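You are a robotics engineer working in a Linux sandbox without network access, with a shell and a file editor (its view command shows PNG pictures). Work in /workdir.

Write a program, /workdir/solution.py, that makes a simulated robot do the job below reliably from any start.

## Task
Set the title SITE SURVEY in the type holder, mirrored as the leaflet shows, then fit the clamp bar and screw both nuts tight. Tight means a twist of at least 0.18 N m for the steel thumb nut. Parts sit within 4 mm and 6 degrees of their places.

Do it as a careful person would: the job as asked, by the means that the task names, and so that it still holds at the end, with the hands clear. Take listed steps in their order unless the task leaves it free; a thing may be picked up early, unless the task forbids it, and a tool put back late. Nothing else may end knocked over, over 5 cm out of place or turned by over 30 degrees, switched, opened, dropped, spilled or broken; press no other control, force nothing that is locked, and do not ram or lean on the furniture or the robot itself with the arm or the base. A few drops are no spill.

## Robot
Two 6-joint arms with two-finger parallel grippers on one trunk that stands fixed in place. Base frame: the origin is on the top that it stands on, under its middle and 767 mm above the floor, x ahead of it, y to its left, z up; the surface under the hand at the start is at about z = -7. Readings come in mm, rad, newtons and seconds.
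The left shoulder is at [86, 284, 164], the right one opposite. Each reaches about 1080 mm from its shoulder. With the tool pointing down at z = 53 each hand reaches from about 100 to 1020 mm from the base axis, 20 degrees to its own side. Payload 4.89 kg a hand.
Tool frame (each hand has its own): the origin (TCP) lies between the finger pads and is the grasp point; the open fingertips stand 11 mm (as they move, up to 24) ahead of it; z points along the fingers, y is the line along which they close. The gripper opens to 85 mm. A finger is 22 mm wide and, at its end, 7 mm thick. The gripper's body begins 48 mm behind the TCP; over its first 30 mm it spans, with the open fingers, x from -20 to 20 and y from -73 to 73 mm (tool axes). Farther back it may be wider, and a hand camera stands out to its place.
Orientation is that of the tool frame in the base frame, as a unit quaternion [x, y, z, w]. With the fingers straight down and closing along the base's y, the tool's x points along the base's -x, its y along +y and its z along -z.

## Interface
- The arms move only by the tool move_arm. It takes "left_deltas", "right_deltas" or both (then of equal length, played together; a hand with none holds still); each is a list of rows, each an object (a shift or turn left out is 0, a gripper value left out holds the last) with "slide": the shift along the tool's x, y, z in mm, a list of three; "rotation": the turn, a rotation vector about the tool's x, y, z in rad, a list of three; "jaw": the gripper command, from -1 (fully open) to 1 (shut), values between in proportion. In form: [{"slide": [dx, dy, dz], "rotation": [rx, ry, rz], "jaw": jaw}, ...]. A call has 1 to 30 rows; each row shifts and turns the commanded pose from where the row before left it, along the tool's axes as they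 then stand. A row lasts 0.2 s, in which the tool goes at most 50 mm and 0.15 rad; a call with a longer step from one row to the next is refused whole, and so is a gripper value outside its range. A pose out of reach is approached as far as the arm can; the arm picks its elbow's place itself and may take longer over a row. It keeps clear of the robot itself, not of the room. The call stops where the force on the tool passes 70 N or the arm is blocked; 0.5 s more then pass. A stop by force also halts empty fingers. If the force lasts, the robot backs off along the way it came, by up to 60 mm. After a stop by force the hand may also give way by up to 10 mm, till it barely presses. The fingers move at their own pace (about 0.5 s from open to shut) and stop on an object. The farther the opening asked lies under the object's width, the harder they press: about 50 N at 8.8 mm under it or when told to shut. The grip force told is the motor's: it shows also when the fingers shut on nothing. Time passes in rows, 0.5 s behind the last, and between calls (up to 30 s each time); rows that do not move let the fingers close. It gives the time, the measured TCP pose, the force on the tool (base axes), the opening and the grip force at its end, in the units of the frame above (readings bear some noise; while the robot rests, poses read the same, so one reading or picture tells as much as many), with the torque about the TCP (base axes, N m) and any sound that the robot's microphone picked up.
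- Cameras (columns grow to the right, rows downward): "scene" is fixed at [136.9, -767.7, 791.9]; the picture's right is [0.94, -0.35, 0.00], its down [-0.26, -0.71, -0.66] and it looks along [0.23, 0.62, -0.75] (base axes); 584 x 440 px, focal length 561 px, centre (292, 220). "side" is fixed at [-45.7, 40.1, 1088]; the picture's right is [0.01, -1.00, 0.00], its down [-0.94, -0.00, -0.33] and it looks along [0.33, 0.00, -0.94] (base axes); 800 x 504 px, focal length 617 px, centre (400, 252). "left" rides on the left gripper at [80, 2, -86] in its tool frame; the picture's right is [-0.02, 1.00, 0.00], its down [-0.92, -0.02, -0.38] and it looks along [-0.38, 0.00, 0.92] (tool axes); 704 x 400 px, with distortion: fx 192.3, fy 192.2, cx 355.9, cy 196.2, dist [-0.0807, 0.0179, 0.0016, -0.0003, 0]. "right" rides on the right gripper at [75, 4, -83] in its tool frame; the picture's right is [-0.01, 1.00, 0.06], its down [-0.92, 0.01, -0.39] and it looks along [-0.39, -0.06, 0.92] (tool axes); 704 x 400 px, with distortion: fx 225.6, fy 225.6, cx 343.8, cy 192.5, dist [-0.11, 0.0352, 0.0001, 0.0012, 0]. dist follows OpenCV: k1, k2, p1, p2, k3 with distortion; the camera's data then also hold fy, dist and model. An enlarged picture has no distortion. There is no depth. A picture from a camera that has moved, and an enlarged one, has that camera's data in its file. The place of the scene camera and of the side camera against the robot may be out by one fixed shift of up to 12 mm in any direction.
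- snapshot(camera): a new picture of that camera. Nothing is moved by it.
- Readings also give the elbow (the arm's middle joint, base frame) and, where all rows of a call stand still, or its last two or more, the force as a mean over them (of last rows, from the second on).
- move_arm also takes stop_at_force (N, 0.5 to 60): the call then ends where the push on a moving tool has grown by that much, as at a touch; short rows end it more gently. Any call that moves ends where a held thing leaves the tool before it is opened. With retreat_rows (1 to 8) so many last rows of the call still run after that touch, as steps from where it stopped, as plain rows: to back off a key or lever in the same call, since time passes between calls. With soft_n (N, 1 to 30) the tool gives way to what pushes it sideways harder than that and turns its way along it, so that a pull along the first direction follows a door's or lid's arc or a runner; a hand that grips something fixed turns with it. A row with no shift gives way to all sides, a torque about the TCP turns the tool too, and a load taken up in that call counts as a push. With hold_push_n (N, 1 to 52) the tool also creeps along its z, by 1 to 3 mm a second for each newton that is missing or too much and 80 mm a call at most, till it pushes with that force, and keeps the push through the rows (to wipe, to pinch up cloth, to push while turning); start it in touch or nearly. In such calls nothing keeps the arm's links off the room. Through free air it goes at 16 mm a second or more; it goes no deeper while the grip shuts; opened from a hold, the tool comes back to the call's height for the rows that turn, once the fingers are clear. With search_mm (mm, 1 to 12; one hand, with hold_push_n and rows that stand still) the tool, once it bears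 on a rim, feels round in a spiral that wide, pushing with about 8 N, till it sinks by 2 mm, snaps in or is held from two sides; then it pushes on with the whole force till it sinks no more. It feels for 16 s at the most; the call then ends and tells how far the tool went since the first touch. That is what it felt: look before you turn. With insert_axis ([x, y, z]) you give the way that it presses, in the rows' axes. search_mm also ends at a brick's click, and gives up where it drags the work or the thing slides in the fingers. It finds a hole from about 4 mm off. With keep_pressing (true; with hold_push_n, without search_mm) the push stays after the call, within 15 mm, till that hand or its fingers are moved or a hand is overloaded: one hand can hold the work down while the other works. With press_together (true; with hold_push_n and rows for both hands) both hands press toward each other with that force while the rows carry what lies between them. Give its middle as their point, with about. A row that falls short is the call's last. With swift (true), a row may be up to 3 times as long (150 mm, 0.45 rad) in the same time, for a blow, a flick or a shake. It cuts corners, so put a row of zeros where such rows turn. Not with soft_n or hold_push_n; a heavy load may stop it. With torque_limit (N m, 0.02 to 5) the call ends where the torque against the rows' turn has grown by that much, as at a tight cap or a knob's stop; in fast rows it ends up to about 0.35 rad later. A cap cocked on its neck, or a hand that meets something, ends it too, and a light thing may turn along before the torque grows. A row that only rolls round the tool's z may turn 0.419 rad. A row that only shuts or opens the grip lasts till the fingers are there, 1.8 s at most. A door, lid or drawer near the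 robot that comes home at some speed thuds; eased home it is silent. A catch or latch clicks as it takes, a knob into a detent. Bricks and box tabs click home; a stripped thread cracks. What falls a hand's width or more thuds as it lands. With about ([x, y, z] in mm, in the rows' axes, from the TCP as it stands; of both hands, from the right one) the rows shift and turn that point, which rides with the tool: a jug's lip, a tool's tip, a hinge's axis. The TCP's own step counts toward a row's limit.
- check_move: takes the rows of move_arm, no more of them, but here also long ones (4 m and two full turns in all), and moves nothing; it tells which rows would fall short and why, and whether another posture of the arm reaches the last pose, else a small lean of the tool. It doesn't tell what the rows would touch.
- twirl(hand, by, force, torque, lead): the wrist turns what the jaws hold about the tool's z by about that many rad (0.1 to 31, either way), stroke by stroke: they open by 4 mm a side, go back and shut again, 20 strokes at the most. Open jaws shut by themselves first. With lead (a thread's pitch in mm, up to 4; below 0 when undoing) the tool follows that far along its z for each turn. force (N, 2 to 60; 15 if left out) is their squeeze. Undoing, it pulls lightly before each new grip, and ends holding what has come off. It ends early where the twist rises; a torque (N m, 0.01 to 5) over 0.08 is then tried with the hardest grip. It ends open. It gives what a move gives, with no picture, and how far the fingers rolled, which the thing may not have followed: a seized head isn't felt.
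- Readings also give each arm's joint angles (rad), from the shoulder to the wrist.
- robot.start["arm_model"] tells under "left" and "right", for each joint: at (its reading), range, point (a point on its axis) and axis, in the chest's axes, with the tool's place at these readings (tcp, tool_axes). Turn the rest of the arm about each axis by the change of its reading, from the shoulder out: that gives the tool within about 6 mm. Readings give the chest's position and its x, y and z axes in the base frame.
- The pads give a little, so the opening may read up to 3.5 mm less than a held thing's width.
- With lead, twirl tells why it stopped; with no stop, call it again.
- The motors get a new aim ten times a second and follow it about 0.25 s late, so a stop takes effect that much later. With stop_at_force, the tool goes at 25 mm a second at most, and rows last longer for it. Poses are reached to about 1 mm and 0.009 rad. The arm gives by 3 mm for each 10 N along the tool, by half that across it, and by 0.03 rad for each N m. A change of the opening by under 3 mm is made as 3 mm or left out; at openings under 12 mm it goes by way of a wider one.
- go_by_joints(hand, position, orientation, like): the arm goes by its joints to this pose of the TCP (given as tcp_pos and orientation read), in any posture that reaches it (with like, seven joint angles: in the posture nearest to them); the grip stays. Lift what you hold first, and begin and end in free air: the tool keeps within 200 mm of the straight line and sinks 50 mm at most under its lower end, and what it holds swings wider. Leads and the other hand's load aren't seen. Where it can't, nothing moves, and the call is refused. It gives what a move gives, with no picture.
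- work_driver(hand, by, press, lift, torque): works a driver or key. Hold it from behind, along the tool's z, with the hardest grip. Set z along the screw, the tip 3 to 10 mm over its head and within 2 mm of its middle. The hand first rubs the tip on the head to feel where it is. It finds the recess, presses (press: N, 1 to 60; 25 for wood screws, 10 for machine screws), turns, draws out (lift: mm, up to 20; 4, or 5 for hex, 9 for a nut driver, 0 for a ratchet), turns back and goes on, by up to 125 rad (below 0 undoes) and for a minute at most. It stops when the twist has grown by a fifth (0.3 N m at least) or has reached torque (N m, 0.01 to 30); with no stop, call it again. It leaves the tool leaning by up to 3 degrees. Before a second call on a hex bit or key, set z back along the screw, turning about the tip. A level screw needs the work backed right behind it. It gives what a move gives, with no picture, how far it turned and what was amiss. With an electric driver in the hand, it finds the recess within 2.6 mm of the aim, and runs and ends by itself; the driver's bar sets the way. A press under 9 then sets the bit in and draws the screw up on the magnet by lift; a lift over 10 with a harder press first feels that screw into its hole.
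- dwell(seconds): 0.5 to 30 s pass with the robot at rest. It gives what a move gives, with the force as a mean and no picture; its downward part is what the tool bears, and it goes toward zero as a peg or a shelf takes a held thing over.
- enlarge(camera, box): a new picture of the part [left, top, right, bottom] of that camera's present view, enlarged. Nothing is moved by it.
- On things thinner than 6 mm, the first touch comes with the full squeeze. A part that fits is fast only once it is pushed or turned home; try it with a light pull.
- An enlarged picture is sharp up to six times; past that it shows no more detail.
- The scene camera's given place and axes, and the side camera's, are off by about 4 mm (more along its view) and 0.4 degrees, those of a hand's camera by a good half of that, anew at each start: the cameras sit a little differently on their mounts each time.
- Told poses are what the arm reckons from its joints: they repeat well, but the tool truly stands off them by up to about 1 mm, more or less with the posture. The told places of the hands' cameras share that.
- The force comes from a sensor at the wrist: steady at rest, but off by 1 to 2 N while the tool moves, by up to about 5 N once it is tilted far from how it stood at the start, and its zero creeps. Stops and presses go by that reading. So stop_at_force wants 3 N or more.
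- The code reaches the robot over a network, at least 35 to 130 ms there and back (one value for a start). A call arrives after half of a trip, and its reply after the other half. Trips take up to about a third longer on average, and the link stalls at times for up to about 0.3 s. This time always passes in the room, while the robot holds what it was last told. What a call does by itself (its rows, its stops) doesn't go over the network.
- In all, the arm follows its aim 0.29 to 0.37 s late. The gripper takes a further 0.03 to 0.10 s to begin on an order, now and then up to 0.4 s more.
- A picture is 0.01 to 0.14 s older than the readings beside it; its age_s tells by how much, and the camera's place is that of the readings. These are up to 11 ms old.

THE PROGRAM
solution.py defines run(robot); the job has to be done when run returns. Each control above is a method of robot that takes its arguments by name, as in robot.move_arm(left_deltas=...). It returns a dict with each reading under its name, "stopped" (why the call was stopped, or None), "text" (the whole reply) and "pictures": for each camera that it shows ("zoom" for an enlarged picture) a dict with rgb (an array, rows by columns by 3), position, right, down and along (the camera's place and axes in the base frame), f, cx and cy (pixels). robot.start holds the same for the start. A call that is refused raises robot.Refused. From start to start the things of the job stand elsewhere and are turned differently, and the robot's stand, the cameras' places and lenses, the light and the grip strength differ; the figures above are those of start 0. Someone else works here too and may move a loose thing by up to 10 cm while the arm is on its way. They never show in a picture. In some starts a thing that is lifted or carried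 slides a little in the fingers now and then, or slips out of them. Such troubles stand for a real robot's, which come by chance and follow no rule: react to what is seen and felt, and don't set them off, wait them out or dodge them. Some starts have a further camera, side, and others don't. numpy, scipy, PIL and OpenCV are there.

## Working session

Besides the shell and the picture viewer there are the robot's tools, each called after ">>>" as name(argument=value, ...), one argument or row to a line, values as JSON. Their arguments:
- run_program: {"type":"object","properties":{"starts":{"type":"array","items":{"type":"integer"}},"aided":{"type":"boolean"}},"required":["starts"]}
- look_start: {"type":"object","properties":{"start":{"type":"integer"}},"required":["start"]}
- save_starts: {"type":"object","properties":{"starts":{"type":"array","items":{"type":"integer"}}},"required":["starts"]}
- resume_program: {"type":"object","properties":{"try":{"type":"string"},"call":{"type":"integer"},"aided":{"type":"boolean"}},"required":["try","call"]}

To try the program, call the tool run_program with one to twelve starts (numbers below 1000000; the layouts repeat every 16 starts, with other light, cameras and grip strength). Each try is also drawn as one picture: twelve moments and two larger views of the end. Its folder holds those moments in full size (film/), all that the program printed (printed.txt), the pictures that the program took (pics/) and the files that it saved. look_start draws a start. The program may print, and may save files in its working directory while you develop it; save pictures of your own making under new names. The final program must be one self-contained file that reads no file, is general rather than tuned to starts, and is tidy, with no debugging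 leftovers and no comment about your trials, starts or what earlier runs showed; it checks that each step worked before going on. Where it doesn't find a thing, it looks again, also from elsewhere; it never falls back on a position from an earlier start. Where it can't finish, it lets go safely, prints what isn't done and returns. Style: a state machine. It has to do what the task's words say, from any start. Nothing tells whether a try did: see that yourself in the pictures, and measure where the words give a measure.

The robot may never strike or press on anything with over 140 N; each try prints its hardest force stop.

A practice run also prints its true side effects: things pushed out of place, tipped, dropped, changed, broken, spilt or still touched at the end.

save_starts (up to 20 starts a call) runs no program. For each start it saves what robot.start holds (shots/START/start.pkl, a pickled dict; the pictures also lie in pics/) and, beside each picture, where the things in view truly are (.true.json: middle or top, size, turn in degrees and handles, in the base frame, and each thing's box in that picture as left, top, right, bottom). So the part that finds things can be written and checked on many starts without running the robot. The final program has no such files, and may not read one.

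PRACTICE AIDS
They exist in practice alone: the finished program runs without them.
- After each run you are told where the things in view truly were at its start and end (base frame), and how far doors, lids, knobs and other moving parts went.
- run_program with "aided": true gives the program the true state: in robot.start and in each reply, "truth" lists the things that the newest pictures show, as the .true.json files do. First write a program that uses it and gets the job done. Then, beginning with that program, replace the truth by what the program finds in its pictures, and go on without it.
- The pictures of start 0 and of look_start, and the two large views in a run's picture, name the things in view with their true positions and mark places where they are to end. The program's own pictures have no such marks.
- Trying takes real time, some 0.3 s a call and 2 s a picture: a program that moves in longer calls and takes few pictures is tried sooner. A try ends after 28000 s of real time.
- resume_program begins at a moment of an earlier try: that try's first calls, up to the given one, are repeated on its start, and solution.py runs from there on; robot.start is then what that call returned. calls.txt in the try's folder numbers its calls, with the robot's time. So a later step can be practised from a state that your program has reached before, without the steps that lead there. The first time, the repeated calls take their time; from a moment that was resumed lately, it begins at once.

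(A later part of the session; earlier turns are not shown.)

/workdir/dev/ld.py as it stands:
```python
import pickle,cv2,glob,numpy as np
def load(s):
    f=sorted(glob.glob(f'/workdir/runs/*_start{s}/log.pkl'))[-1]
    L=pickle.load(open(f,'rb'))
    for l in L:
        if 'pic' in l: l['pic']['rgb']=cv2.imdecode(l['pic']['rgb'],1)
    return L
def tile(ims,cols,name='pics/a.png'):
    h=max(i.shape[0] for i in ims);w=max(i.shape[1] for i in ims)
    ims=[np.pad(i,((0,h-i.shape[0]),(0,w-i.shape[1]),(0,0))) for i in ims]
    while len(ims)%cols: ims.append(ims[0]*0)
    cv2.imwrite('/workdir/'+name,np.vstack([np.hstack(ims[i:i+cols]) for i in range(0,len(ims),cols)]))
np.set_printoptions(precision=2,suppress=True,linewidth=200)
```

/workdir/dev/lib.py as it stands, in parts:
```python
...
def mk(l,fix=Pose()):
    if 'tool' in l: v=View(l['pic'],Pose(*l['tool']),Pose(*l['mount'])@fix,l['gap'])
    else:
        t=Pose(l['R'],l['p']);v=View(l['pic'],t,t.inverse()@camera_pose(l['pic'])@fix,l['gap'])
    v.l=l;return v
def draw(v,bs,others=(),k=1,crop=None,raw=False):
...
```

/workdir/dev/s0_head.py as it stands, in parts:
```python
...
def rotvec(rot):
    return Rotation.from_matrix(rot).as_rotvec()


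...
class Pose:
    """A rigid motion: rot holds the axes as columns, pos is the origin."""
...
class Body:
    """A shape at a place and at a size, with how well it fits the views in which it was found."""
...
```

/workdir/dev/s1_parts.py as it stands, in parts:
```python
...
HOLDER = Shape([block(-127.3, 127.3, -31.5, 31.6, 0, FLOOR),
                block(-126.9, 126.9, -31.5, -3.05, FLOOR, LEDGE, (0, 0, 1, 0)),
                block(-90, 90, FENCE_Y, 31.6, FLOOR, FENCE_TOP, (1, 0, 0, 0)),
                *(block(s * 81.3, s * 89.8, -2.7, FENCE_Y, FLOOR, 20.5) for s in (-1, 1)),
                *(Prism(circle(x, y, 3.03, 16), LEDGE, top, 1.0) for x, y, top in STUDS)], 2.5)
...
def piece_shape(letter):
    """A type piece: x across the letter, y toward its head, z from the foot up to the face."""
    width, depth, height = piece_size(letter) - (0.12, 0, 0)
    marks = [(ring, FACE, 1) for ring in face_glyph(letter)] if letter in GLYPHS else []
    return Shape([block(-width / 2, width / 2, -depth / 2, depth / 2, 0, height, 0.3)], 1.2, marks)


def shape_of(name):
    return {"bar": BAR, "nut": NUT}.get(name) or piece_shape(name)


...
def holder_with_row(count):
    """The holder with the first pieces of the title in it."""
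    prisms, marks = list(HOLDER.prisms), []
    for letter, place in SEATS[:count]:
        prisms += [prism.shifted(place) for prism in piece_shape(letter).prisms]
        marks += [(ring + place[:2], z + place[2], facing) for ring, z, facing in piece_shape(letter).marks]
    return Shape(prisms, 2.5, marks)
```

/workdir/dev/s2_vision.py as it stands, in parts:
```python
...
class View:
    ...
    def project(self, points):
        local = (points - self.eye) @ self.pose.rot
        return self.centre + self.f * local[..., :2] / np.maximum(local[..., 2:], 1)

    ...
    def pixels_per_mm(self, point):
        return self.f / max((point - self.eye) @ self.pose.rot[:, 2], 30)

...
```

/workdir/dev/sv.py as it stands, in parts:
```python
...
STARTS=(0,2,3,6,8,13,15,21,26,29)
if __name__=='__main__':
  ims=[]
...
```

```bash
cd /workdir/dev; cat s6_job.py x_log.py lib.py build.sh ed.py
```

```text
# ---------------------------------------------------------------- the job

TORQUE, PITCH, STROKE, MOST_STROKES = 0.28, 1.0, 130, 26
MOST_SETBACKS, MOST_SURVEYS, MOST_PICKS = 8, 4, 9


class State(Enum):
    PREPARE = auto()
    SURVEY = auto()
    CHOOSE = auto()
    PICK = auto()
    PUT_DOWN = auto()
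    SET_PIECE = auto()
    FIT_BAR = auto()
    START_NUT = auto()
    TIGHTEN = auto()
    VERIFY = auto()
    RECOVER = auto()
    RECHECK = auto()
    REVIEW = auto()
    GIVE_UP = auto()
    LEAVE = auto()
    END = auto()


class Job:
    """The state machine. Each state is a method that returns the next state or raises a Setback.

    part is the part in work as it was last known on the desk; load is the same part in the
    tool's frame while the fingers hold it. tally counts what has been tried for the present seat.
    """

    def __init__(self, robot):
        self.bench = Bench(robot)
        self.part = self.load = self.grasp = None
        self.tally = Counter()
        self.surveys = 0
        self.amiss = []

    def run(self):
        state = State.PREPARE
        while state is not State.END:
            self.tally[state] += 1
            try:
                state = getattr(self, state.name.lower())()
            except Setback as setback:
                print(f"{state.name}: {setback}.")
                state = self.after_setback(state)
        undone = self.amiss + [name for name, _ in SEATS[self.bench.seated:]]
        print("Not in place: " + ", ".join(map(words_for, undone)) if undone else "The title is set and clamped.")

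    def after_setback(self, state):
        self.tally["setbacks"] += 1
        if state is State.LEAVE:
            return State.END
        if state in (State.GIVE_UP, State.REVIEW):
            return State.LEAVE
        if self.tally["setbacks"] > MOST_SETBACKS:
            return State.GIVE_UP
        return State.PREPARE if state is State.PREPARE else State.RECOVER

    @property
    def arm(self):
        return self.bench.arm

    @property
    def seat(self):
        return self.bench.seat(self.bench.seated)

    @property
    def carried(self):
        return self.load.at(self.arm.pose @ self.load.pose)

    def over_seat(self, x, y, z):
        """The tool's pose that holds the load so far from its seat, along the holder's axes."""
        return self.seat.pose @ Pose(pos=(x, y, z)) @ self.load.pose.inverse()

    def off_seat(self, part):
        return self.seat.pose.inverse()(part.pose.pos)

    def sits(self, part):
        """Whether the part lies in the present seat."""
        off = np.abs(self.off_seat(part))
        angle = min(degrees_between(alike.pose.rot, self.seat.pose.rot) for alike in variants(part))
        if part.name == "nut":
            angle = degrees_between(part.up, Z)
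        return np.all(off < (2.6, 1.6, 1.6)) and angle < 4

    def on_stud(self, part):
        off = self.off_seat(part)
        return part.name == "nut" and np.hypot(*off[:2]) < 2 and off[2] < 7 and degrees_between(part.up, Z) < 5

    def release(self):
        """Lets go of the load and backs the hand off."""
        self.part, self.load = levelled(self.carried), None
        self.arm.grip(self.grasp.width + 9)
        self.arm.move(self.arm.pose.backed(HOVER), step=15)

    # -------------------------------- finding the parts

    def prepare(self):
        """Draws both hands back level, under whatever hangs over the desk, and parks them."""
        self.bench.arms.reverse()
        for arm in self.bench.arms:
            arm.move(arm.pose.shifted(X * min(0.0, 400 - arm.pose.pos[0])), arm.park, opening=OPEN)
        return State.SURVEY

    def survey(self):
        bench = self.bench
        if self.tally[State.SURVEY] > MOST_SURVEYS:
            return State.GIVE_UP
        self.surveys += 1
        bench.scan(shift=(-30, 0, 30)[self.surveys % 3])
        if bench.holder is None:
            bench.find_holder()
        if bench.holder:
            bench.find_parts()
        return State.CHOOSE

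    def choose(self):
        bench = self.bench
        if bench.holder and bench.seated == len(SEATS):
            return State.REVIEW
        parts = [part for part in bench.loose if bench.holder and part.name == self.seat.name]
        if not parts:
            return State.SURVEY
        self.part = min(parts, key=lambda part: np.linalg.norm(self.off_seat(part)))
        if self.part.name != "nut" and self.sits(self.part):
            bench.loose.remove(self.part)
            return self.next_seat()
        return State.PICK if self.tally[State.PICK] < MOST_PICKS else State.GIVE_UP

    def next_seat(self):
        self.bench.seated += 1
        self.bench.failed_poses.clear()
        self.tally.clear()
        self.part = None
        return State.CHOOSE

    # -------------------------------- handling

    def pick(self):
        bench, part = self.bench, self.part
        grasp = self.grasp = bench.plan_grasp(part)
        arm = bench.use(grasp.arm)
        bench.travel(grasp.tool.backed(HOVER), grasp.opening)

        views = bench.pictures_of(grasp.part)
        up = np.abs(grasp.part.up)
        others = [thing for thing in bench.things_near(part.middle, 130) if thing is not part]
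        seen = track(grasp.part, views, (*2 * (1 - up), *2 * up), 4 * (1 - up), 3 * up, others)
        if not sure_of(seen, views):
            raise Setback(f"the {words_for(part.name)} is not where it was")

        tool = seen.pose @ grasp.hold
        bench.failed_poses.append(tool)
        arm.move(tool.backed(25))
        arm.move(tool, step=5, stop_at_force=7)
        arm.settle(tool, np.array([tip_ahead(grasp.width) * Z]), 0.5 if grasp.rest is None else 1.5, tries=5)
        arm.grip(grasp.width - 12)
        if not self.has_load():
            raise Setback(f"the fingers did not close on the {words_for(part.name)}")
        bench.loose.remove(part)
        self.load = replace(seen.at(arm.pose.inverse() @ seen.pose), views=())
        if grasp.rest is None and self.on_stud(seen):
            return State.TIGHTEN
        arm.move(arm.pose.shifted(HOVER * Z), step=15)
        bench.failed_poses.pop()
        if grasp.rest is not None:
            return State.PUT_DOWN
        return {"bar": State.FIT_BAR, "nut": State.START_NUT}.get(part.name, State.SET_PIECE)

    def has_load(self):
        return -3.5 < self.arm.gap - self.grasp.width < 2.0

    def see_load(self, views):
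        """Measures how the load sits in the fingers."""
        axes = np.abs(self.load.pose.rot)
        slack = (*(1.6, 1.1, 0.4) @ axes, *(1.0, 2.0, 1.0) @ axes)
        angles = (0, 15, 6 if self.load.name == "bar" else 0) @ axes
        seen = track(self.carried, views, slack, (7, 1, 7) @ axes, angles)
        if not (self.has_load() and sure_of(seen, views)):
            raise Setback(f"the {words_for(seen.name)} does not show in the fingers")
        self.load = seen.at(self.arm.pose.inverse() @ seen.pose)

    def put_down(self):
        """Stands the load on a clear patch of the desk, to take it anew."""
        bench, arm, rest = self.bench, self.arm, self.grasp.rest
        tool = bench.plan_rest(self.load, Z if rest is None else rest)
        bench.travel(tool.shifted(HOVER * Z), load=self.load)
        place = tool @ self.load.pose
        with suppress(Setback):
            self.see_load(bench.pictures_of(self.carried))
        tool = place @ self.load.pose.inverse()
        bench.failed_poses.append(tool.shifted(HOVER * Z))
        arm.move(tool.shifted(14 * Z), step=5, stop_at_force=7)
        arm.touch(tool.shifted(-4 * Z), force=4)
        bench.failed_poses.pop()
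        self.release()
        bench.loose.append(self.part)
        return State.RECHECK if self.tally["setbacks"] else State.CHOOSE

    def set_piece(self):
        """Lowers the piece short of the fence and of its neighbour, then slides it up to both."""
        bench, arm = self.bench, self.arm
        station = self.over_seat(0, 0, HOVER) @ Pose(pos=-40 * X)
        bench.travel(station if arm.reaches(station) else self.over_seat(0, 0, 75), load=self.load)
        bench.track_row([arm.picture(self.seat.middle, 55)], self.carried)
        arm.move(self.over_seat(-3, -1.3, 32))
        self.see_load([arm.picture(self.carried.middle, 22)])
        hand = arm.bodies(self.over_seat(0, 0, 0), self.grasp.width)[0]
        if hand.distance(bench.obstacles().points).min() < 0.2:
            print(f"The {words_for(self.load.name)} sits badly in the fingers and is taken anew.")
            return State.PUT_DOWN

        above_stop = (FENCE_TOP - FLOOR) * self.load.scale + 2
        arm.move(self.over_seat(-3, -1.3, 28), self.over_seat(-3, -1.3, above_stop + 3),
                 self.over_seat(-0.7, -1.3, above_stop), step=5, stop_at_force=9)
        arm.move(self.over_seat(-0.7, -1.3, 6.5), self.over_seat(-0.7, 0.3, 5.5), self.over_seat(-0.7, 0.3, 1.2),
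                 step=2, stop_at_force=9)
        for _ in range(3):
            arm.move(self.over_seat(0.6, 0, 0.6))
            if self.off_seat(self.carried)[0] > 0.1:
                break
        if self.off_seat(self.carried)[2] > 2.2:
            raise Setback(f"the {words_for(self.load.name)} does not go down into the channel")
        self.release()
        return State.VERIFY

    def fit_bar(self):
        bench, arm = self.bench, self.arm
        bench.travel(self.over_seat(0, 0, 42), load=self.load)
        views = [arm.picture(np.vstack([body.world([[60 * end, 0, 0], [128 * end, 25, 0], [128 * end, -25, 0]])
                                        for body in (self.carried, bench.holder)]), 8) for end in (-1, 1)]
        self.see_load(views)
        bench.track_holder(views, self.carried)
        above = self.over_seat(0, 0, (STUD_TOP - LEDGE) * self.load.scale + 2.5)
        arm.move(above, step=5, stop_at_force=9)
        arm.settle(above, self.load.world(STUDS * (1, 0, 0)), 0.4, tries=12)
        if arm.touch(self.over_seat(0, 0, -0.5), force=9) and self.off_seat(self.carried)[2] > 2.5:
            arm.play([{}] * 3, hold_push_n=8, search_mm=3)
        if self.off_seat(self.carried)[2] > 2.5:
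            raise Setback("the clamp bar does not go over the studs")
        self.release()
        return State.VERIFY

    def start_nut(self):
        bench, arm = self.bench, self.arm
        rot = bench.plan_strokes(self.seat.pose(self.grasp.hold.pos), STROKE)

        def above_stud(height):
            top = bench.holder.world(np.r_[SEATS[bench.seated][1][:2], STUD_TOP])
            return Pose(rot, top + height * Z - rot @ self.load.pose.pos)

        bench.travel(above_stud(28), load=self.load)
        views = [arm.picture([self.carried.middle, self.seat.middle], 35)]
        self.see_load(views)
        if np.hypot(*self.load.pose.pos[:2]) > 1.1 or degrees_between(self.load.up, -Z) > 3:
            print("The thumb nut sits badly in the fingers and is taken anew.")
            return State.PUT_DOWN
        bench.track_holder(views, self.carried)
        arm.move(above_stud(2.5), step=5, stop_at_force=9)
        arm.settle(above_stud(2.5), self.load.pose.pos[None], 0.4, tries=6)
        if not arm.touch(above_stud(-4), force=3.5):
            raise Setback("the thumb nut does not meet the stud")
        return State.TIGHTEN

    def tighten(self):
        """Runs the nut down stroke by stroke, till the wrist feels the torque."""
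        bench, arm, start = self.bench, self.arm, self.arm.pose
        self.part, self.load = self.carried, None
        lowest = start.pos[2] - self.off_seat(self.part)[2]
        start = Pose(bench.plan_strokes(start.pos, STROKE), np.r_[self.seat.pose.pos[:2], start.pos[2]])
        for _ in range(MOST_STROKES):
            if degrees_between(arm.pose.rot, start.rot) > 20:
                arm.grip(self.grasp.width + 8)
                arm.move(start)
            reply = arm.call("twirl", hand=arm.name, by=float(np.radians(STROKE)), lead=PITCH, torque=TORQUE)
            start.pos[2] = max(lowest, start.pos[2] - PITCH * STROKE / 360)
            if reply["stopped"]:
                break
        arm.move(arm.pose.backed(HOVER), step=15)
        if "torque" not in (reply["stopped"] or ""):
            raise Setback(f"the thumb nut did not come tight ({reply['stopped']})")
        return State.VERIFY

    def verify(self):
        """Checks by sight that the part sits in its seat."""
        bench, seat = self.bench, self.seat
        self.part = seat
        views = bench.pictures_of(seat)
        seen = track(seat, views, (2, 2, 0.3, 0.5, 0.5, 1), (4, 4, 0), (0, 0, 4), bench.things_near(seat.middle, 130))
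        if not (sure_of(seen, views) and self.sits(seen)):
            raise Setback(f"the {words_for(seat.name)} does not show in its seat")
        return self.next_seat()

    # -------------------------------- setbacks, and the end

    def recover(self):
        """Frees the hand; a part that it still holds is put down."""
        arm = self.arm
        if self.load and not self.has_load():
            fallen = self.carried
            self.part, self.load = fallen.at(fallen.pose.shifted(Z * (self.bench.desk - fallen.pose.pos[2]))), None
        if self.load:
            rise = self.bench.desk + HOVER + 10 - self.carried.corners[:, 2].min()
            arm.move(arm.pose.shifted(max(rise, 5) * Z), step=15)
            return State.PUT_DOWN
        if self.grasp and arm.gap < OPEN - 5:
            arm.grip(max(arm.gap + 4, self.grasp.opening))
        if arm.pose.pos[2] < self.bench.desk + 75:
            arm.move(arm.pose.backed(HOVER), step=15)
        return State.RECHECK

    def recheck(self):
        """Looks anew at the part in work and at the holder; what is not found is left to a survey."""
        bench, part = self.bench, self.part
        if part and bench.holder:
            bench.reinspect(part)
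        self.part = None
        if bench.holder:
            bench.inspect_holder(bench.holder)
        return State.CHOOSE

    def review(self):
        """Looks the finished work over once more."""
        bench = self.bench
        views = bench.views_along(bench.holder) + [bench.look(bench.holder.middle, 55, [])]
        bench.track_holder(views)
        parts = bench.seated_parts()
        for part in parts:
            others = [bench.holder, *(other for other in parts if other is not part)]
            nearest = sorted(views, key=lambda view: np.linalg.norm(view.tool.pos - part.middle))[:3]
            seen = best_of([track(part, [view], (2, 1, 0.3, 1, 1, 1), (3, 3, 0), (0, 0, 0), others) for view in nearest])
            if seen.score < 0.45:
                self.amiss.append(part.name)
        return State.LEAVE

    def give_up(self):
        if self.load and self.has_load():
            self.put_down()
        return State.LEAVE

    def leave(self):
        if self.load and self.has_load():
            drop = self.carried.corners[:, 2].min() - self.bench.desk
            self.arm.touch(self.arm.pose.shifted(-(drop + 3) * Z), force=4)
            self.release()
        self.bench.travel(self.arm.park, OPEN)
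        return State.END


def run(robot):
    Job(robot).run()


# ---- dev logging
import pickle,time,os
np.set_printoptions(precision=2,suppress=True,linewidth=200)
def pe(p): return np.r_[p.pos,np.degrees(rotvec(p.rot))].round(2)
_F=open('trace.txt','w');_J=[];_N=[0];os.makedirs('v',exist_ok=True)
def tr(*a):
    t=_J[0].arm.readings['time'] if _J else 0
    print('%6.1f'%t,*[('%.2f'%x if isinstance(x,float) else x) for x in a],file=_F,flush=True)
def ids(views): return [v.n for v in views]
def desc(b): return None if b is None else f"{b.name!r} at {b.middle.round(1)} yaw {heading(b.pose.rot[:,0]):.1f} up {b.up.round(2)} sc {b.scale:.3f} score {b.score:.2f}"
def wrapf(owner,name,after):
    f=owner[name] if isinstance(owner,dict) else getattr(owner,name)
    def g(*a,**k):
        r=f(*a,**k);after(r,*a,**k);return r
    if isinstance(owner,dict): owner[name]=g
    else: setattr(owner,name,g)
def _pic(v,arm,*a):
    v.n=_N[0];_N[0]+=1
    pickle.dump(dict(pic=dict(rgb=cv2.imencode('.png',v.rgb)[1],f=v.f,cx=v.centre[0]+.5,cy=v.centre[1]+.5),tool=(v.tool.rot,v.tool.pos),mount=(arm.mount.rot,arm.mount.pos),gap=arm.gap,arm=arm.name,truth=arm.readings.get('truth')),open(f'v/{v.n}.pkl','wb'))
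wrapf(Arm,'picture',_pic)
_C=[0]
def _call(r,arm,control,**k):
    _C[0]+=1
    extra=[l for l in r['text'].split('\n') if not l.startswith(('left_','right_','chest','time','left j','right j','every row','truth'))]
    if extra and control!='enlarge': tr('  call',_C[0],control,' | '.join(extra)[:230])
wrapf(Arm,'call',_call)
def _follow(r,arm,path,opening=None,**k): tr('    mv',arm.name[0],len(path)-1,arm.pose.pos.round(1),'err',pe(path[-1].inverse()@arm.pose),'F',arm.force,*(['off',_J[0].off_seat(_J[0].carried)] if _J[0].load and _J[0].bench.holder else []))
wrapf(Arm,'follow',_follow)
wrapf(Arm,'touch',lambda r,arm,goal,force:tr('  touch',r,arm.pose.pos-goal.pos,arm.force))
wrapf(Arm,'grip',lambda r,arm,o:tr('    grip',float(o),arm.gap))
_K=[0]
def pack(b): return (b.name,len(b.shape.prisms),b.pose.rot,b.pose.pos,b.scale,b.score)
def keep(kind,r,body,views,args,others):
    _K[0]+=1;pickle.dump((kind,pack(r),body and pack(body),ids(views),args,[pack(o) for o in others]),open(f'v/fit{_K[0]}.pkl','wb'));return f'#{_K[0]}'
G=globals()
wrapf(G,'true_mount',lambda r,*a:tr('  cal',float(r[1])))
wrapf(G,'identify',lambda r,V,m,s,o:tr('  identify',keep('identify',r,None,V,(m,s),o),ids(V),desc(r),float(likeness(r,V))))
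wrapf(G,'locate',lambda r,b,V,sp,an,others=(),growth=0:tr('   locate',keep('locate',r,b,V,(sp,an),others),ids(V),desc(r),pe(b.pose.inverse()@r.pose)))
wrapf(G,'track',lambda r,b,V,sl,sp,an,others=():tr('  track',keep('track',r,b,V,(sl,sp,an),others),ids(V),repr(r.name),float(r.score),pe(b.pose.inverse()@r.pose),*([float(likeness(r,V))] if r.name in WIDTHS else [])))
wrapf(Bench,'leads',lambda r,*a:tr('  leads',a[1],[(*b.middle.round().astype(int).tolist(),round(float(b.scale),2),round(float(b.score),2)) for b in r[:4]]))
wrapf(Bench,'plan_grasp',lambda g,b,p:tr('  grasp',desc(p),g.arm.name,'rest',g.rest,'lean',round(degrees_between(g.tool.rot[:,2],-Z)),'roll',round(g.arm.roll(g.tool)),'play',round(g.opening-g.width),'room',float(b.obstacles([t for t in b.things() if t is not p]).room(g.arm,g.tool,g.opening)),'rough',float(roughness(g))))
def _state(name):
    f=getattr(Job,name)
    def g(self):
        tr(name.upper(),self.bench.seated,'call',_C[0],'cpu',round(time.process_time()));return f(self)
    setattr(Job,name,g)
for _s in State:
    if _s is not State.END: _state(_s.name.lower())
wrapf(Job,'__init__',lambda r,j,robot:_J.append(j))
import builtins
def print(*a,**k):
    builtins.print(*a,**k)
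    if 'file' not in k: tr('!!',*a)
import glob
for _f in sorted(glob.glob('/workdir/dev/s[0-9]*_*.py')): exec(compile(open(_f).read(),_f,'exec'))
from ld import *
wrap=lambda d:(d+180)%360-180
def mk(l,fix=Pose()):
    if 'tool' in l: v=View(l['pic'],Pose(*l['tool']),Pose(*l['mount'])@fix,l['gap'])
    else:
        t=Pose(l['R'],l['p']);v=View(l['pic'],t,t.inverse()@camera_pose(l['pic'])@fix,l['gap'])
    v.l=l;return v
def draw(v,bs,others=(),k=1,crop=None,raw=False):
    im=cv2.resize(v.rgb[:,:,::-1].copy(),None,fx=k,fy=k,interpolation=cv2.INTER_CUBIC if k>=1 else cv2.INTER_AREA)
    for b,col in zip(bs,[(0,255,0),(255,0,255),(255,255,0)]*9):
        idx=b.shape.seen_from(b.local(v.eye));P=b.world(b.shape.points[idx])
        if not raw: P=P[v.shows(P,others)]
        for u in (v.project(P)+.5)*k-.5: cv2.circle(im,(int(u[0]*16),int(u[1]*16)),12,col,-1,cv2.LINE_AA,4)
    if crop:
        c=(v.project(bs[0].corners.mean(0))*k);im=cv2.getRectSubPix(im,(crop,crop),(float(c[0]),float(c[1])))
    return im
def measure(build,d,groups,reaches,slack,names,pri=None):
    """groups: [(body,views)], shared dims d"""
    d=np.array(d,float)
    for reach in reaches:
        sh=build(d);D=np.array([(build(d+1e-5*e).points-sh.points)/1e-5 for e in np.eye(len(d))])
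        Js,rs=[],[];n=len(groups)
        for g,(b,V) in enumerate(groups):
            b.shape=sh
            for v in V:
                P,M,_=match_edges(v,b,reach,())
                if not len(P): continue
                loc=b.local(P);idx=np.linalg.norm(loc[:,None]-sh.points,axis=2).argmin(1);m=M@b.pose.rot
                O=np.zeros((len(P),6*n));O[:,6*g:6*g+6]=np.c_[m,b.scale*np.cross(loc,m)]
                Js.append(np.c_[b.scale*np.einsum('knj,nj->nk',D[:,idx],m),O]);rs.append((M*(P-v.eye)).sum(1))
        J=np.vstack(Js);r=np.concatenate(rs);x=np.zeros(J.shape[1])
        p=np.r_[np.ones(len(d))*.5 if pri is None else pri,np.tile(1/(np.r_[slack[:3],np.radians(slack[3:6])]+1e-7)**2,n)]
        for _ in range(4):
            w=1/(1+((r+J@x)/(.4*reach))**2);x=-np.linalg.solve(J.T@(J*w[:,None])+np.diag(p),J.T@(w*r))
        d+=x[:len(d)]
        for (b,V),c in zip(groups,x[len(d):].reshape(-1,6)): b.pose=b.pose@Pose(from_rotvec(c[3:]),c[:3])
    for b,V in groups: b.shape=build(d)
    print(dict(zip(names.split(),d.round(2).tolist())),'mad %.3f'%np.median(abs(r)))
    return d
NOHAND=Body('n',Shape([block(0,1,0,1,0,1)],1),Pose(pos=[0,0,-999]))

def dataset(s):
    L=[l for l in load(s) if 'pic' in l];fix={}
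    for arm in('left','right'):
        V=[mk(l) for l in L if l['tag']=='fing' and l['arm']==arm and l['gap']>80]
        m,sc=true_mount(V,V[0].l['gap']);fix[arm]=Pose(*V[0].l['mount']).inverse()@m;fix[arm].score=sc
    return [mk(l,fix[l['arm']]) for l in L],fix
def groups(V):
    G={}
    for v in V:
        if 'thing' in v.l: G.setdefault((v.l['tag'],tuple(v.l['thing']['centre']),v.l['arm']),[]).append(v)
    return [(g[0].l['thing'],g) for g in G.values()]
#!/bin/bash
cd /workdir/dev; cat s[0-9]*_*.py "$@" > ../solution.py
def sub(f,a,b):
    s=open(f).read();assert s.count(a)==1,(f,a,s.count(a));open(f,'w').write(s.replace(a,b))
def between(f,a,b,new):
    s=open(f).read();i=s.index(a);j=s.index(b,i+1) if b else len(s);open(f,'w').write(s[:i]+new+s[j:])
```

```bash
cd /workdir; cat dev/ld.py; grep -n "" runs/016_start3/trace.txt | grep -v "    mv" | sed -n '/FIT_BAR/,$p' | cut -c1-230 | head -220
```

```text
import pickle,cv2,glob,numpy as np
def load(s):
    f=sorted(glob.glob(f'/workdir/runs/*_start{s}/log.pkl'))[-1]
    L=pickle.load(open(f,'rb'))
    for l in L:
        if 'pic' in l: l['pic']['rgb']=cv2.imdecode(l['pic']['rgb'],1)
    return L
def tile(ims,cols,name='pics/a.png'):
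    h=max(i.shape[0] for i in ims);w=max(i.shape[1] for i in ims)
    ims=[np.pad(i,((0,h-i.shape[0]),(0,w-i.shape[1]),(0,0))) for i in ims]
    while len(ims)%cols: ims.append(ims[0]*0)
    cv2.imwrite('/workdir/'+name,np.vstack([np.hstack(ims[i:i+cols]) for i in range(0,len(ims),cols)]))
np.set_printoptions(precision=2,suppress=True,linewidth=200)
424: 609.3 FIT_BAR 11 call 488 cpu 74
426: 612.6   track #96 [134, 135] 'bar' 1.00 [ 0.14  0.19 -0.91  0.86 -0.29  0.22]
427: 612.6    locate #97 [134, 135] 'holder' at [349.1  25.8   6.5] yaw 1.3 up [0. 0. 1.] sc 0.966 score 0.66 [-0.22 -1.58  0.    0.   -0.    0.1 ]
428: 612.6   track #98 [134, 135] 'holder' 0.64 [ 0.18 -1.56  0.08  0.    0.    0.1 ]
432: 621.0   touch False [0.39 0.14 0.57] [-1.   0.7  3.7]
433: 622.3     grip 21.56 21.70
435: 623.6 VERIFY 11 call 498 cpu 75
436: 623.6   track #99 [136, 137] 'bar' 0.94 [ 0.36 -0.08 -0.1  -0.2  -0.03  0.08]
437: 623.6 CHOOSE 12 call 500 cpu 75
438: 623.6 PICK 12 call 500 cpu 75
439: 623.6   grasp 'nut' at [344.  158.3   4.1] yaw -0.0 up [-0. -0.  1.] sc 0.966 score 0.89 left rest None lean 0 roll 127 play 14 room 17.76 rough 0.04
441: 630.4   track #100 [138] 'nut' 0.97 [-0.1   0.18 -0.   -0.    0.   -0.03]
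444: 634.8     grip 10.90 23.20
446: 636.1 START_NUT 12 call 507 cpu 75
448: 638.1    locate #101 [139] 'nut' at [456.6  16.   50.1] yaw 109.3 up [0.04 0.   1.  ] sc 0.966 score 0.92 [ 3.28 -0.11 -2.95 -0.   -2.43 -0.  ]
449: 638.1   track #102 [139] 'nut' 0.92 [ 3.28 -0.11 -2.95 -0.   -2.43 -0.  ]
450: 638.1 !! The thumb nut sits badly in the fingers and is taken anew.
451: 638.1 PUT_DOWN 12 call 510 cpu 76
453: 640.1    locate #103 [140] 'nut' at [460.8 -98.8  42.6] yaw 90.1 up [0.02 0.   1.  ] sc 0.966 score 0.77 [ 1.5  -0.77 -1.15 -0.   -1.35 -0.  ]
454: 640.1   track #104 [140] 'nut' 0.77 [ 0.49 -0.76  0.04 -0.04 -0.33 -0.01]
456: 646.3   touch False [-0.42  0.8   1.67] [-0.2 -1.1  2.8]
457: 647.7     grip 31.90 31.90
459: 649.2 CHOOSE 12 call 517 cpu 76
460: 649.2 PICK 12 call 517 cpu 76
461: 649.2   grasp 'nut' at [459.5 -99.2  -4.2] yaw 90.2 up [-0.  0.  1.] sc 0.966 score 0.77 left rest None lean 0 roll 131 play 14 room 25.00 rough 0.00
463: 651.1    locate #105 [141] 'nut' at [ 458.9 -100.9   -4.2] yaw 90.6 up [ 0. -0.  1.] sc 0.966 score 0.72 [-1.65  0.68 -0.   -0.   -0.    0.41]
464: 651.1   track #106 [141] 'nut' 0.72 [-1.65  0.68 -0.   -0.   -0.    0.03]
469: 657.7     grip 10.90 23.20
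471: 659.3 START_NUT 12 call 526 cpu 76
473: 660.9    locate #107 [142] 'nut' at [458.6  15.4  54.1] yaw 89.8 up [0.05 0.   1.  ] sc 0.966 score 0.87 [ 1.72 -0.31  0.14 -0.   -2.31 -0.  ]
474: 660.9   track #108 [142] 'nut' 0.84 [ 1.58 -0.36  0.1  -0.1  -1.31  0.01]
475: 660.9 !! The thumb nut sits badly in the fingers and is taken anew.
476: 660.9 PUT_DOWN 12 call 529 cpu 77
478: 662.9    locate #109 [143] 'nut' at [ 460.2 -100.    41.5] yaw 89.9 up [ 0.04 -0.    1.  ] sc 0.966 score 0.86 [ 0.92 -0.07 -1.12 -0.   -2.18  0.  ]
479: 662.9   track #110 [143] 'nut' 0.80 [-0.17 -0.08  0.   -0.09 -0.57  0.  ]
481: 669.0   touch False [0.31 1.01 1.63] [-1.2 -0.3  2. ]
482: 670.4     grip 31.90 31.90
484: 671.7 CHOOSE 12 call 536 cpu 77
485: 671.7 PICK 12 call 536 cpu 77
486: 671.7   grasp 'nut' at [460.2 -98.9  -4.3] yaw 89.9 up [0. 0. 1.] sc 0.966 score 0.80 left rest None lean 0 roll 130 play 14 room 25.00 rough 0.00
488: 673.7    locate #111 [144] 'nut' at [459.9 -99.8  -4.3] yaw 90.3 up [ 0. -0.  1.] sc 0.966 score 0.68 [-0.97  0.37  0.   -0.   -0.    0.46]
489: 673.7   track #112 [144] 'nut' 0.67 [-0.96  0.38  0.   -0.   -0.    0.04]
492: 677.9     grip 10.90 23.20
494: 679.4 START_NUT 12 call 543 cpu 77
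496: 680.9    locate #113 [145] 'nut' at [457.8  14.7  54.4] yaw 90.4 up [ 0.04 -0.    1.  ] sc 0.966 score 0.89 [ 0.96  0.43 -0.07 -0.   -1.98  0.  ]
497: 680.9   track #114 [145] 'nut' 0.89 [ 0.71  0.41  0.07 -0.06 -1.19  0.  ]
498: 680.9    locate #115 [145] 'holder' at [349.9  24.4   6.5] yaw 2.1 up [0. 0. 1.] sc 0.966 score 0.54 [ 0.35 -1.47 -0.   -0.    0.    0.89]
499: 680.9   track #116 [145] 'holder' 0.72 [ 0.54 -0.96 -0.02 -0.    0.    0.13]
507: 692.6   call 554 move_arm stopped in row 6 (left hand): the force on the tool changed by as much as was asked; the commanded pose now lies on the row's line, as far along as the tool got
508: 692.6   touch True [-0.12  1.18 -0.  ] [-1.2  0.6  0.1]
509: 692.6 TIGHTEN 12 call 554 cpu 78
510: 700.3   call 555 twirl fingers rolled: 2.269 | strokes: 2
511: 702.0     grip 30.90 30.70
513: 713.8   call 558 twirl fingers rolled: 2.269 | strokes: 2
514: 715.5     grip 30.90 30.40
516: 727.7   call 561 twirl fingers rolled: 2.269 | strokes: 2
517: 728.9     grip 30.90 30.40
519: 740.5   call 564 twirl fingers rolled: 2.269 | strokes: 2
520: 741.6     grip 30.90 30.70
522: 753.3   call 567 twirl fingers rolled: 2.269 | strokes: 2
523: 754.4     grip 30.90 30.40
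525: 766.6   call 570 twirl fingers rolled: 2.269 | strokes: 2
526: 767.8     grip 30.90 30.40
528: 779.4   call 573 twirl fingers rolled: 2.269 | strokes: 2
529: 780.5     grip 30.90 30.70
531: 792.1   call 576 twirl fingers rolled: 2.269 | strokes: 2
532: 793.3     grip 30.90 30.40
534: 805.3   call 579 twirl fingers rolled: 2.269 | strokes: 2
535: 807.1     grip 30.90 31.60
537: 819.4   call 582 twirl fingers rolled: 2.269 | strokes: 2
538: 820.5     grip 30.90 30.70
540: 832.5   call 585 twirl fingers rolled: 2.269 | strokes: 2
541: 833.6     grip 30.90 30.70
543: 845.6   call 588 twirl fingers rolled: 2.269 | strokes: 2
544: 846.7     grip 30.90 31.60
546: 859.1   call 591 twirl fingers rolled: 2.269 | strokes: 2
547: 860.3     grip 30.90 30.70
549: 878.1   call 594 twirl fingers rolled: 1.396 | strokes: 3 | stopped: the twist at the wrist rose to the torque asked for
551: 879.4 VERIFY 12 call 595 cpu 78
552: 879.4   track #117 [146] 'nut' 0.93 [ 0.39 -0.77  0.04  0.02 -0.04 -0.02]
553: 879.4 CHOOSE 13 call 596 cpu 78
554: 879.4 PICK 13 call 596 cpu 78
555: 879.4   grasp 'nut' at [413.8 295.6   4.3] yaw -0.0 up [-0.  0.  1.] sc 0.966 score 0.79 left rest None lean 0 roll -2 play 14 room 25.00 rough 0.01
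557: 882.2    locate #118 [147] 'nut' at [414.2 295.8   4.3] yaw -0.0 up [0. 0. 1.] sc 0.966 score 0.86 [ 0.38  0.19 -0.    0.   -0.    0.  ]
558: 882.2   track #119 [147] 'nut' 0.85 [ 0.38  0.19 -0.    0.   -0.    0.  ]
561: 886.6     grip 10.90 23.20
563: 888.0 START_NUT 13 call 603 cpu 78
565: 890.6    locate #120 [148] 'nut' at [243.8   9.5  51.1] yaw 0.0 up [ 0.06 -0.    1.  ] sc 0.966 score 0.88 [ 3.02  0.99 -2.72  0.   -3.7   0.  ]
566: 890.6   track #121 [148] 'nut' 0.88 [ 3.02  0.99 -2.72  0.   -3.7   0.  ]
567: 890.6 !! The thumb nut sits badly in the fingers and is taken anew.
568: 890.6 PUT_DOWN 13 call 606 cpu 79
570: 892.6    locate #122 [149] 'nut' at [ 240.1 -100.3   43.3] yaw -0.0 up [-0.01  0.    1.  ] sc 0.966 score 0.89 [-0.88 -0.33 -0.42  0.    0.19 -0.  ]
571: 892.6   track #123 [149] 'nut' 0.89 [-1.13 -0.32 -0.05  0.14  0.21 -0.  ]
573: 898.8   call 611 move_arm stopped in row 15 (left hand): the force on the tool changed by as much as was asked; the commanded pose now lies on the row's line, as far along as the tool got
574: 898.8   touch True [ 0.03 -0.37  2.02] [-0.3  0.2  0.5]
575: 900.1     grip 31.90 31.90
577: 901.7 CHOOSE 13 call 613 cpu 79
578: 901.7 PICK 13 call 613 cpu 79
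579: 901.7   grasp 'nut' at [ 240.1 -100.5   -3.9] yaw 0.0 up [ 0. -0.  1.] sc 0.966 score 0.89 left rest None lean 0 roll 57 play 14 room 25.00 rough 0.00
581: 903.6    locate #124 [150] 'nut' at [ 239.2 -100.8   -3.9] yaw -0.1 up [0. 0. 1.] sc 0.966 score 0.76 [-0.88 -0.32  0.    0.   -0.   -0.08]
582: 903.6   track #125 [150] 'nut' 0.75 [-0.9  -0.33  0.    0.   -0.    0.  ]
585: 907.8     grip 10.90 23.20
587: 909.4 START_NUT 13 call 620 cpu 79
589: 910.9    locate #126 [151] 'nut' at [244.5   7.6  52. ] yaw -0.1 up [ 0.07 -0.01  1.  ] sc 0.966 score 0.82 [ 2.42  0.29 -0.74 -0.   -3.97 -0.  ]
590: 910.9   track #127 [151] 'nut' 0.82 [ 2.42  0.29 -0.74 -0.   -3.97 -0.  ]
591: 910.9 !! The thumb nut sits badly in the fingers and is taken anew.
592: 910.9 PUT_DOWN 13 call 623 cpu 80
594: 912.9    locate #128 [152] 'nut' at [239.9 -99.9  44.3] yaw 0.0 up [-0.01  0.    1.  ] sc 0.966 score 0.89 [-0.46  0.27  0.68  0.    0.83 -0.  ]
595: 912.9   track #129 [152] 'nut' 0.88 [ 0.41  0.23 -0.44  0.03  0.05  0.  ]
597: 919.3   call 628 move_arm stopped in row 16 (left hand): the force on the tool changed by as much as was asked; the commanded pose now lies on the row's line, as far along as the tool got
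598: 919.3   touch True [ 0.4  -1.13  1.16] [-0.9  0.3 -0.1]
599: 920.7     grip 31.90 31.90
601: 922.2 CHOOSE 13 call 630 cpu 80
602: 922.2 PICK 13 call 630 cpu 80
603: 922.2   grasp 'nut' at [ 240.4 -101.1   -4.7] yaw 0.0 up [ 0. -0.  1.] sc 0.966 score 0.88 left rest None lean 0 roll 57 play 14 room 25.00 rough 0.00
605: 923.5    locate #130 [153] 'nut' at [ 238.9 -101.7   -4.7] yaw 0.0 up [ 0. -0.  1.] sc 0.966 score 0.72 [-1.43 -0.61  0.   -0.   -0.    0.02]
606: 923.5   track #131 [153] 'nut' 0.72 [-1.41 -0.62  0.   -0.   -0.    0.  ]
609: 928.0     grip 10.90 23.20
611: 929.6 START_NUT 13 call 637 cpu 80
613: 931.1    locate #132 [154] 'nut' at [242.3   8.4  52.5] yaw -0.1 up [ 0.06 -0.01  1.  ] sc 0.966 score 0.83 [ 1.15 -0.05  0.35  0.   -3.43 -0.  ]
614: 931.1   track #133 [154] 'nut' 0.78 [ 1.09 -0.04  0.1  -0.04 -2.06 -0.  ]
615: 931.1    locate #134 [154] 'holder' at [350.5  25.1   6.5] yaw 0.1 up [0. 0. 1.] sc 0.966 score 0.51 [ 0.44  0.21  0.   -0.   -0.   -1.31]
616: 931.1   track #135 [154] 'holder' 0.51 [ 0.44  0.21  0.   -0.   -0.   -1.31]
622: 939.8   touch False [ 0.05 -0.08  1.34] [-0.4  0.3  1.8]
623: 939.8 !! START_NUT: the thumb nut does not meet the stud.
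624: 939.8 RECOVER 13 call 646 cpu 81
626: 941.2 PUT_DOWN 13 call 647 cpu 81
628: 942.9    locate #136 [155] 'nut' at [ 238.2 -100.3   43.9] yaw -0.4 up [0.02 0.   1.  ] sc 0.966 score 0.88 [-0.83  0.43  0.76  0.   -1.13 -0.  ]
629: 942.9   track #137 [155] 'nut' 0.86 [-0.35  0.45  0.04  0.09 -0.92 -0.  ]
631: 949.1   call 652 move_arm stopped in row 15 (left hand): the force on the tool changed by as much as was asked; the commanded pose now lies on the row's line, as far along as the tool got
632: 949.1   touch True [ 1.05 -0.04  1.59] [-0.7 -0.2  0.4]
633: 950.5     grip 31.90 31.90
635: 952.0 RECHECK 13 call 654 cpu 81
638: 956.9    locate #138 [156, 157] 'nut' at [ 238.6 -100.6   -1.6] yaw 0.2 up [ 0.02 -0.02  1.  ] sc 0.966 score 0.82 [-2.25 -0.66  2.72 -0.94 -0.87 -0.  ]
643: 973.1    locate #139 [158, 159, 160, 161] 'holder' at [350.6  25.3   7.9] yaw 0.6 up [0. 0. 1.] sc 0.966 score 0.47 [ 0.08  0.13  1.35 -0.   -0.    0.54]
644: 973.1 CHOOSE 13 call 673 cpu 83
645: 973.1 PICK 13 call 673 cpu 83
646: 973.1   grasp 'nut' at [ 238.6 -100.6   -1.6] yaw 0.1 up [ 0. -0.  1.] sc 0.966 score 0.82 left rest None lean 0 roll 57 play 14 room 25.00 rough 0.00
648: 977.3   track #140 [162] 'nut' 0.91 [ 0.09 -0.06 -0.    0.   -0.    0.01]
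653: 984.0     grip 10.90 23.20
655: 985.6 START_NUT 13 call 682 cpu 83
657: 987.3    locate #141 [163] 'nut' at [245.7   9.1  51.8] yaw -0.1 up [0.07 0.   1.  ] sc 0.966 score 0.82 [ 3.65 -0.37 -3.28  0.   -4.03 -0.  ]
658: 987.3   track #142 [163] 'nut' 0.81 [ 0.51 -0.42  0.03  0.03 -0.7  -0.  ]
659: 987.3    locate #143 [163] 'holder' at [349.1  25.4   7.9] yaw 0.5 up [0. 0. 1.] sc 0.966 score 0.51 [-1.51  0.2  -0.   -0.    0.   -0.13]
660: 987.3   track #144 [163] 'holder' 0.51 [-0.77  0.26  0.   -0.    0.   -0.15]
662: 991.6   call 687 move_arm stopped in row 6 (left hand): the force on the tool changed by as much as was asked; the commanded pose now lies on the row's line, as far along as the tool got
663: 991.6   touch True [-0.6  -0.24  3.27] [-0.6  0.   0.4]
664: 991.6 TIGHTEN 13 call 687 cpu 83
665: 999.4   call 688 twirl fingers rolled: 2.269 | strokes: 2
666:1000.6     grip 30.90 31.60
668:1012.5   call 691 twirl fingers rolled: 2.269 | strokes: 2
669:1014.2     grip 30.90 31.60
671:1026.5   call 694 twirl fingers rolled: 2.269 | strokes: 2
672:1027.7     grip 30.90 30.70
674:1039.3   call 697 twirl fingers rolled: 2.269 | strokes: 2
675:1040.5     grip 30.90 31.60
677:1052.1   call 700 twirl fingers rolled: 2.269 | strokes: 2
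678:1053.2     grip 30.90 30.40
680:1064.9   call 703 twirl fingers rolled: 2.269 | strokes: 2
681:1066.0     grip 30.90 30.70
683:1077.9   call 706 twirl fingers rolled: 2.269 | strokes: 2
684:1079.1     grip 30.90 31.60
686:1090.7   call 709 twirl fingers rolled: 2.269 | strokes: 2
687:1091.8     grip 30.90 31.60
689:1103.8   call 712 twirl fingers rolled: 2.269 | strokes: 2
690:1104.9     grip 30.90 30.70
692:1116.8   call 715 twirl fingers rolled: 2.269 | strokes: 2
693:1118.0     grip 30.90 31.60
695:1129.9   call 718 twirl fingers rolled: 2.269 | strokes: 2
696:1131.0     grip 30.90 30.40
698:1142.9   call 721 twirl fingers rolled: 2.269 | strokes: 2
699:1144.0     grip 30.90 30.70
701:1155.7   call 724 twirl fingers rolled: 2.269 | strokes: 2
702:1156.8     grip 30.90 31.30
704:1169.4   call 727 twirl fingers rolled: 2.269 | strokes: 2
705:1170.5     grip 30.90 30.70
707:1197.5   call 730 twirl fingers rolled: 1.571 | strokes: 4 | stopped: the twist at the wrist rose to the torque asked for
709:1199.0 VERIFY 13 call 731 cpu 84
710:1199.0   track #145 [164] 'nut' 0.95 [-0.29  1.47 -0.02  0.08 -0.04  0.  ]
711:1199.0 CHOOSE 14 call 732 cpu 84
712:1199.0 REVIEW 14 call 732 cpu 84
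718:1210.8    locate #146 [165, 166, 167, 168, 169] 'holder' at [349.5  26.4   7.9] yaw 0.4 up [0. 0. 1.] sc 0.966 score 0.47 [-0.38  0.91  0.   -0.   -0.   -0.12]
719:1210.8   track #147 [165, 166, 167, 168, 169] 'holder' 0.46 [-0.38  0.11 -0.04 -0.   -0.    0.04]
720:1210.8    locate #148 [166] 'S' at [421.3  34.2  15.3] yaw 0.5 up [ 0. -0.  1.] sc 0.966 score 0.66 [-0.3   0.24 -0.   -0.   -0.    0.  ]
721:1210.8   track #149 [166] 'S' 0.64 [-0.27  0.2   0.01 -0.15 -0.09  0.07] 0.39
722:1210.8    locate #150 [165] 'S' at [422.3  34.3  15.3] yaw 0.5 up [ 0. -0.  1.] sc 0.966 score 0.56 [ 0.69  0.32  0.   -0.   -0.    0.  ]
723:1210.8   track #151 [165] 'S' 0.56 [ 0.64  0.17  0.03 -0.26  0.15  0.43] 0.37
724:1210.8    locate #152 [169] 'S' at [421.3  34.3  15.3] yaw 0.5 up [ 0. -0.  1.] sc 0.966 score 0.74 [-0.26  0.37 -0.   -0.    0.    0.  ]
725:1210.8   track #153 [169] 'S' 0.77 [-0.23  0.29  0.02 -0.27 -0.02  0.24] 0.25
726:1210.8    locate #154 [166] 'I' at [410.3  34.1  15.3] yaw 0.5 up [ 0. -0.  1.] sc 0.966 score 0.63 [-0.2   0.29 -0.   -0.   -0.    0.  ]
727:1210.8   track #155 [166] 'I' 0.63 [-0.18  0.26  0.02 -0.1  -0.08  0.04] 0.44
728:1210.8    locate #156 [165] 'I' at [411.3  33.9  15.3] yaw 0.5 up [ 0. -0.  1.] sc 0.966 score 0.55 [ 0.81  0.05 -0.   -0.    0.    0.  ]
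729:1210.8   track #157 [165] 'I' 0.55 [ 0.78  0.09  0.03 -0.18  0.15  0.12] 0.44
730:1210.8    locate #158 [169] 'I' at [410.4  34.2  15.3] yaw 0.5 up [ 0. -0.  1.] sc 0.966 score 0.77 [-0.09  0.35 -0.   -0.   -0.    0.  ]
731:1210.8   track #159 [169] 'I' 0.77 [-0.05  0.26 -0.   -0.23 -0.07  0.02] 0.52
732:1210.8    locate #160 [166] 'T' at [398.3  34.1  15.3] yaw 0.5 up [ 0. -0.  1.] sc 0.966 score 0.65 [-0.07  0.38  0.   -0.   -0.    0.  ]
733:1210.8   track #161 [166] 'T' 0.65 [-0.05  0.32  0.02 -0.18 -0.03  0.03] 0.44
734:1210.8    locate #162 [165] 'T' at [399.3  33.9  15.3] yaw 0.5 up [ 0. -0.  1.] sc 0.966 score 0.59 [ 0.9   0.14 -0.    0.    0.    0.  ]
735:1210.8   track #163 [165] 'T' 0.59 [ 0.87  0.09  0.03 -0.15  0.13  0.25] 0.42
736:1210.8    locate #164 [169] 'T' at [398.4  34.1  15.3] yaw 0.5 up [ 0. -0.  1.] sc 0.966 score 0.77 [ 0.05  0.4  -0.   -0.   -0.    0.  ]
737:1210.8   track #165 [169] 'T' 0.77 [ 0.07  0.27  0.   -0.35 -0.04  0.08] 0.49
738:1210.8    locate #166 [169] 'E' at [384.7  34.1  15.3] yaw 0.5 up [ 0. -0.  1.] sc 0.966 score 0.67 [ 0.28  0.47 -0.   -0.   -0.    0.  ]
739:1210.8   track #167 [169] 'E' 0.73 [ 0.31  0.33  0.02 -0.41 -0.1  -0.21] 0.47
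740:1210.8    locate #168 [166] 'E' at [384.6  34.   15.3] yaw 0.5 up [ 0. -0.  1.] sc 0.966 score 0.68 [ 0.19  0.41  0.   -0.   -0.   -0.  ]
741:1210.8   track #169 [166] 'E' 0.69 [ 0.21  0.33 -0.01 -0.2  -0.06 -0.04] 0.44
742:1210.8    locate #170 [165] 'E' at [385.2  33.8  15.3] yaw 0.5 up [ 0. -0.  1.] sc 0.966 score 0.58 [ 0.84  0.18 -0.   -0.    0.   -0.  ]
743:1210.8   track #171 [165] 'E' 0.59 [ 0.83  0.11  0.04 -0.34  0.18 -0.05] 0.33
744:1210.8    locate #172 [169] ' ' at [372.6  33.9  14.4] yaw 0.5 up [ 0. -0.  1.] sc 0.966 score 0.81 [ 0.33  0.42  0.   -0.    0.    0.  ]
745:1210.8   track #173 [169] ' ' 0.81 [ 0.34  0.36  0.05 -0.35 -0.01  0.11] 0.00
746:1210.8    locate #174 [166] ' ' at [373.4  33.8  14.4] yaw 0.5 up [ 0. -0.  1.] sc 0.966 score 0.80 [ 1.07  0.27  0.    0.   -0.    0.  ]
747:1210.8   track #175 [166] ' ' 0.80 [0.81 0.3  0.01 0.07 0.03 0.02] 0.00
748:1210.8   track #176 [165] ' ' 1.00 [ 0.85 -0.07 -0.01 -0.05  0.01  0.04] 0.00
749:1210.8    locate #177 [169] 'S' at [361.   33.5  15.3] yaw 0.5 up [ 0. -0.  1.] sc 0.966 score 0.67 [ 0.33  0.13 -0.   -0.   -0.    0.  ]
750:1210.8   track #178 [169] 'S' 0.70 [ 0.4   0.01  0.01 -0.36 -0.13  0.26] 0.34
751:1210.8    locate #179 [166] 'S' at [362.2  34.1  15.3] yaw 0.5 up [ 0. -0.  1.] sc 0.966 score 0.35 [ 1.55  0.74  0.    0.   -0.   -0.  ]
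752:1210.8   track #180 [166] 'S' 0.35 [ 1.55  0.74  0.    0.   -0.   -0.  ] -0.42
753:1210.8    locate #181 [165] 'S' at [363.2  35.3  15.3] yaw 0.5 up [ 0. -0.  1.] sc 0.966 score 0.20 [ 2.49  1.91 -0.   -0.    0.    0.  ]
754:1210.8   track #182 [165] 'S' 0.20 [ 2.49  1.91 -0.   -0.    0.    0.  ] -0.39
755:1210.8    locate #183 [169] 'U' at [346.7  33.2  15.3] yaw 0.5 up [ 0. -0.  1.] sc 0.966 score 0.59 [ 0.53 -0.03 -0.   -0.    0.   -0.  ]
756:1210.8   track #184 [169] 'U' 0.59 [ 0.52 -0.08 -0.   -0.16  0.05 -0.06] 0.41
```

```bash
cd /workdir/dev; cat > fv.py <<'EOF'
"""viewer: python3 fv.py run K [K..]  (fits)   or  vN (views)"""
from lib import *
import sys
def rundir(r): return sorted(glob.glob(f'/workdir/runs/{r}*'))[0] if '_' not in r else f'/workdir/runs/{r}'
def view(r,n):
    l=pickle.load(open(f'{rundir(r)}/v/{n}.pkl','rb'));l['pic']['rgb']=cv2.imdecode(l['pic']['rgb'],1);v=mk(l);v.n=n;return v
def unpack(p):
    if p is None: return None
    name,n,rot,pos,sc,score=p
    if name=='holder': sh=holder_with_row(n-len(HOLDER.prisms)) if n>len(HOLDER.prisms) else HOLDER
    elif name=='unknown': sh=piece_shape('E')
    else: sh=shape_of(name)
    return Body(name,sh,Pose(rot,pos),sc,score)
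def getfit(r,K):
    kind,res,guess,ids,args,others=pickle.load(open(f'{rundir(r)}/v/fit{K}.pkl','rb'))
    return kind,unpack(res),unpack(guess),[view(r,i) for i in ids],args,[unpack(o) for o in others]
def crop(v,bs,others,size=420,half=None,dots=True):
    b=bs[0];P=v.project(b.corners);c=np.clip((P.min(0)+P.max(0))/2,0,v.rgb.shape[1::-1]);h=np.ptp(P,axis=0).max()*.75
    if half: h=half*v.pixels_per_mm(b.middle)
    if h>v.rgb.shape[0]*.7:
        return draw(v,bs if dots else [],others,k=size/v.rgb.shape[0])
    k=size/2/h;im=draw(v,bs if dots else [],others,k=k)
    return cv2.getRectSubPix(im,(size,size),tuple(float(x) for x in (c+.5)*k-.5))
def pe(p): return np.r_[p.pos,np.degrees(rotvec(p.rot))].round(2)
if __name__=='__main__':
    r=sys.argv[1];ims=[];cols=3;size=420;raw=False
    for a in sys.argv[2:]:
        if a[0]=='c': cols=int(a[1:]);continue
        if a[0]=='s': size=int(a[1:]);continue
        if a=='raw': raw=True;continue
        if a[0]=='v': v=view(r,int(a[1:]));ims.append(draw(v,[],k=size/v.rgb.shape[0]));continue
        kind,res,guess,V,args,others=getfit(r,int(a))
        for v in V:
            if raw: ims.append(crop(v,[res],others,size,dots=False))
            im=crop(v,[res],others,size);cv2.putText(im,f'#{a} v{v.n} {res.name} {res.score:.2f}',(4,16),0,.5,(0,0,255),1);ims.append(im)
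    tile(ims,min(cols,len(ims)))
EOF
python3 fv.py 016 raw c4 s380 100 102 106 108 121 131
```

```text
(no output)
```

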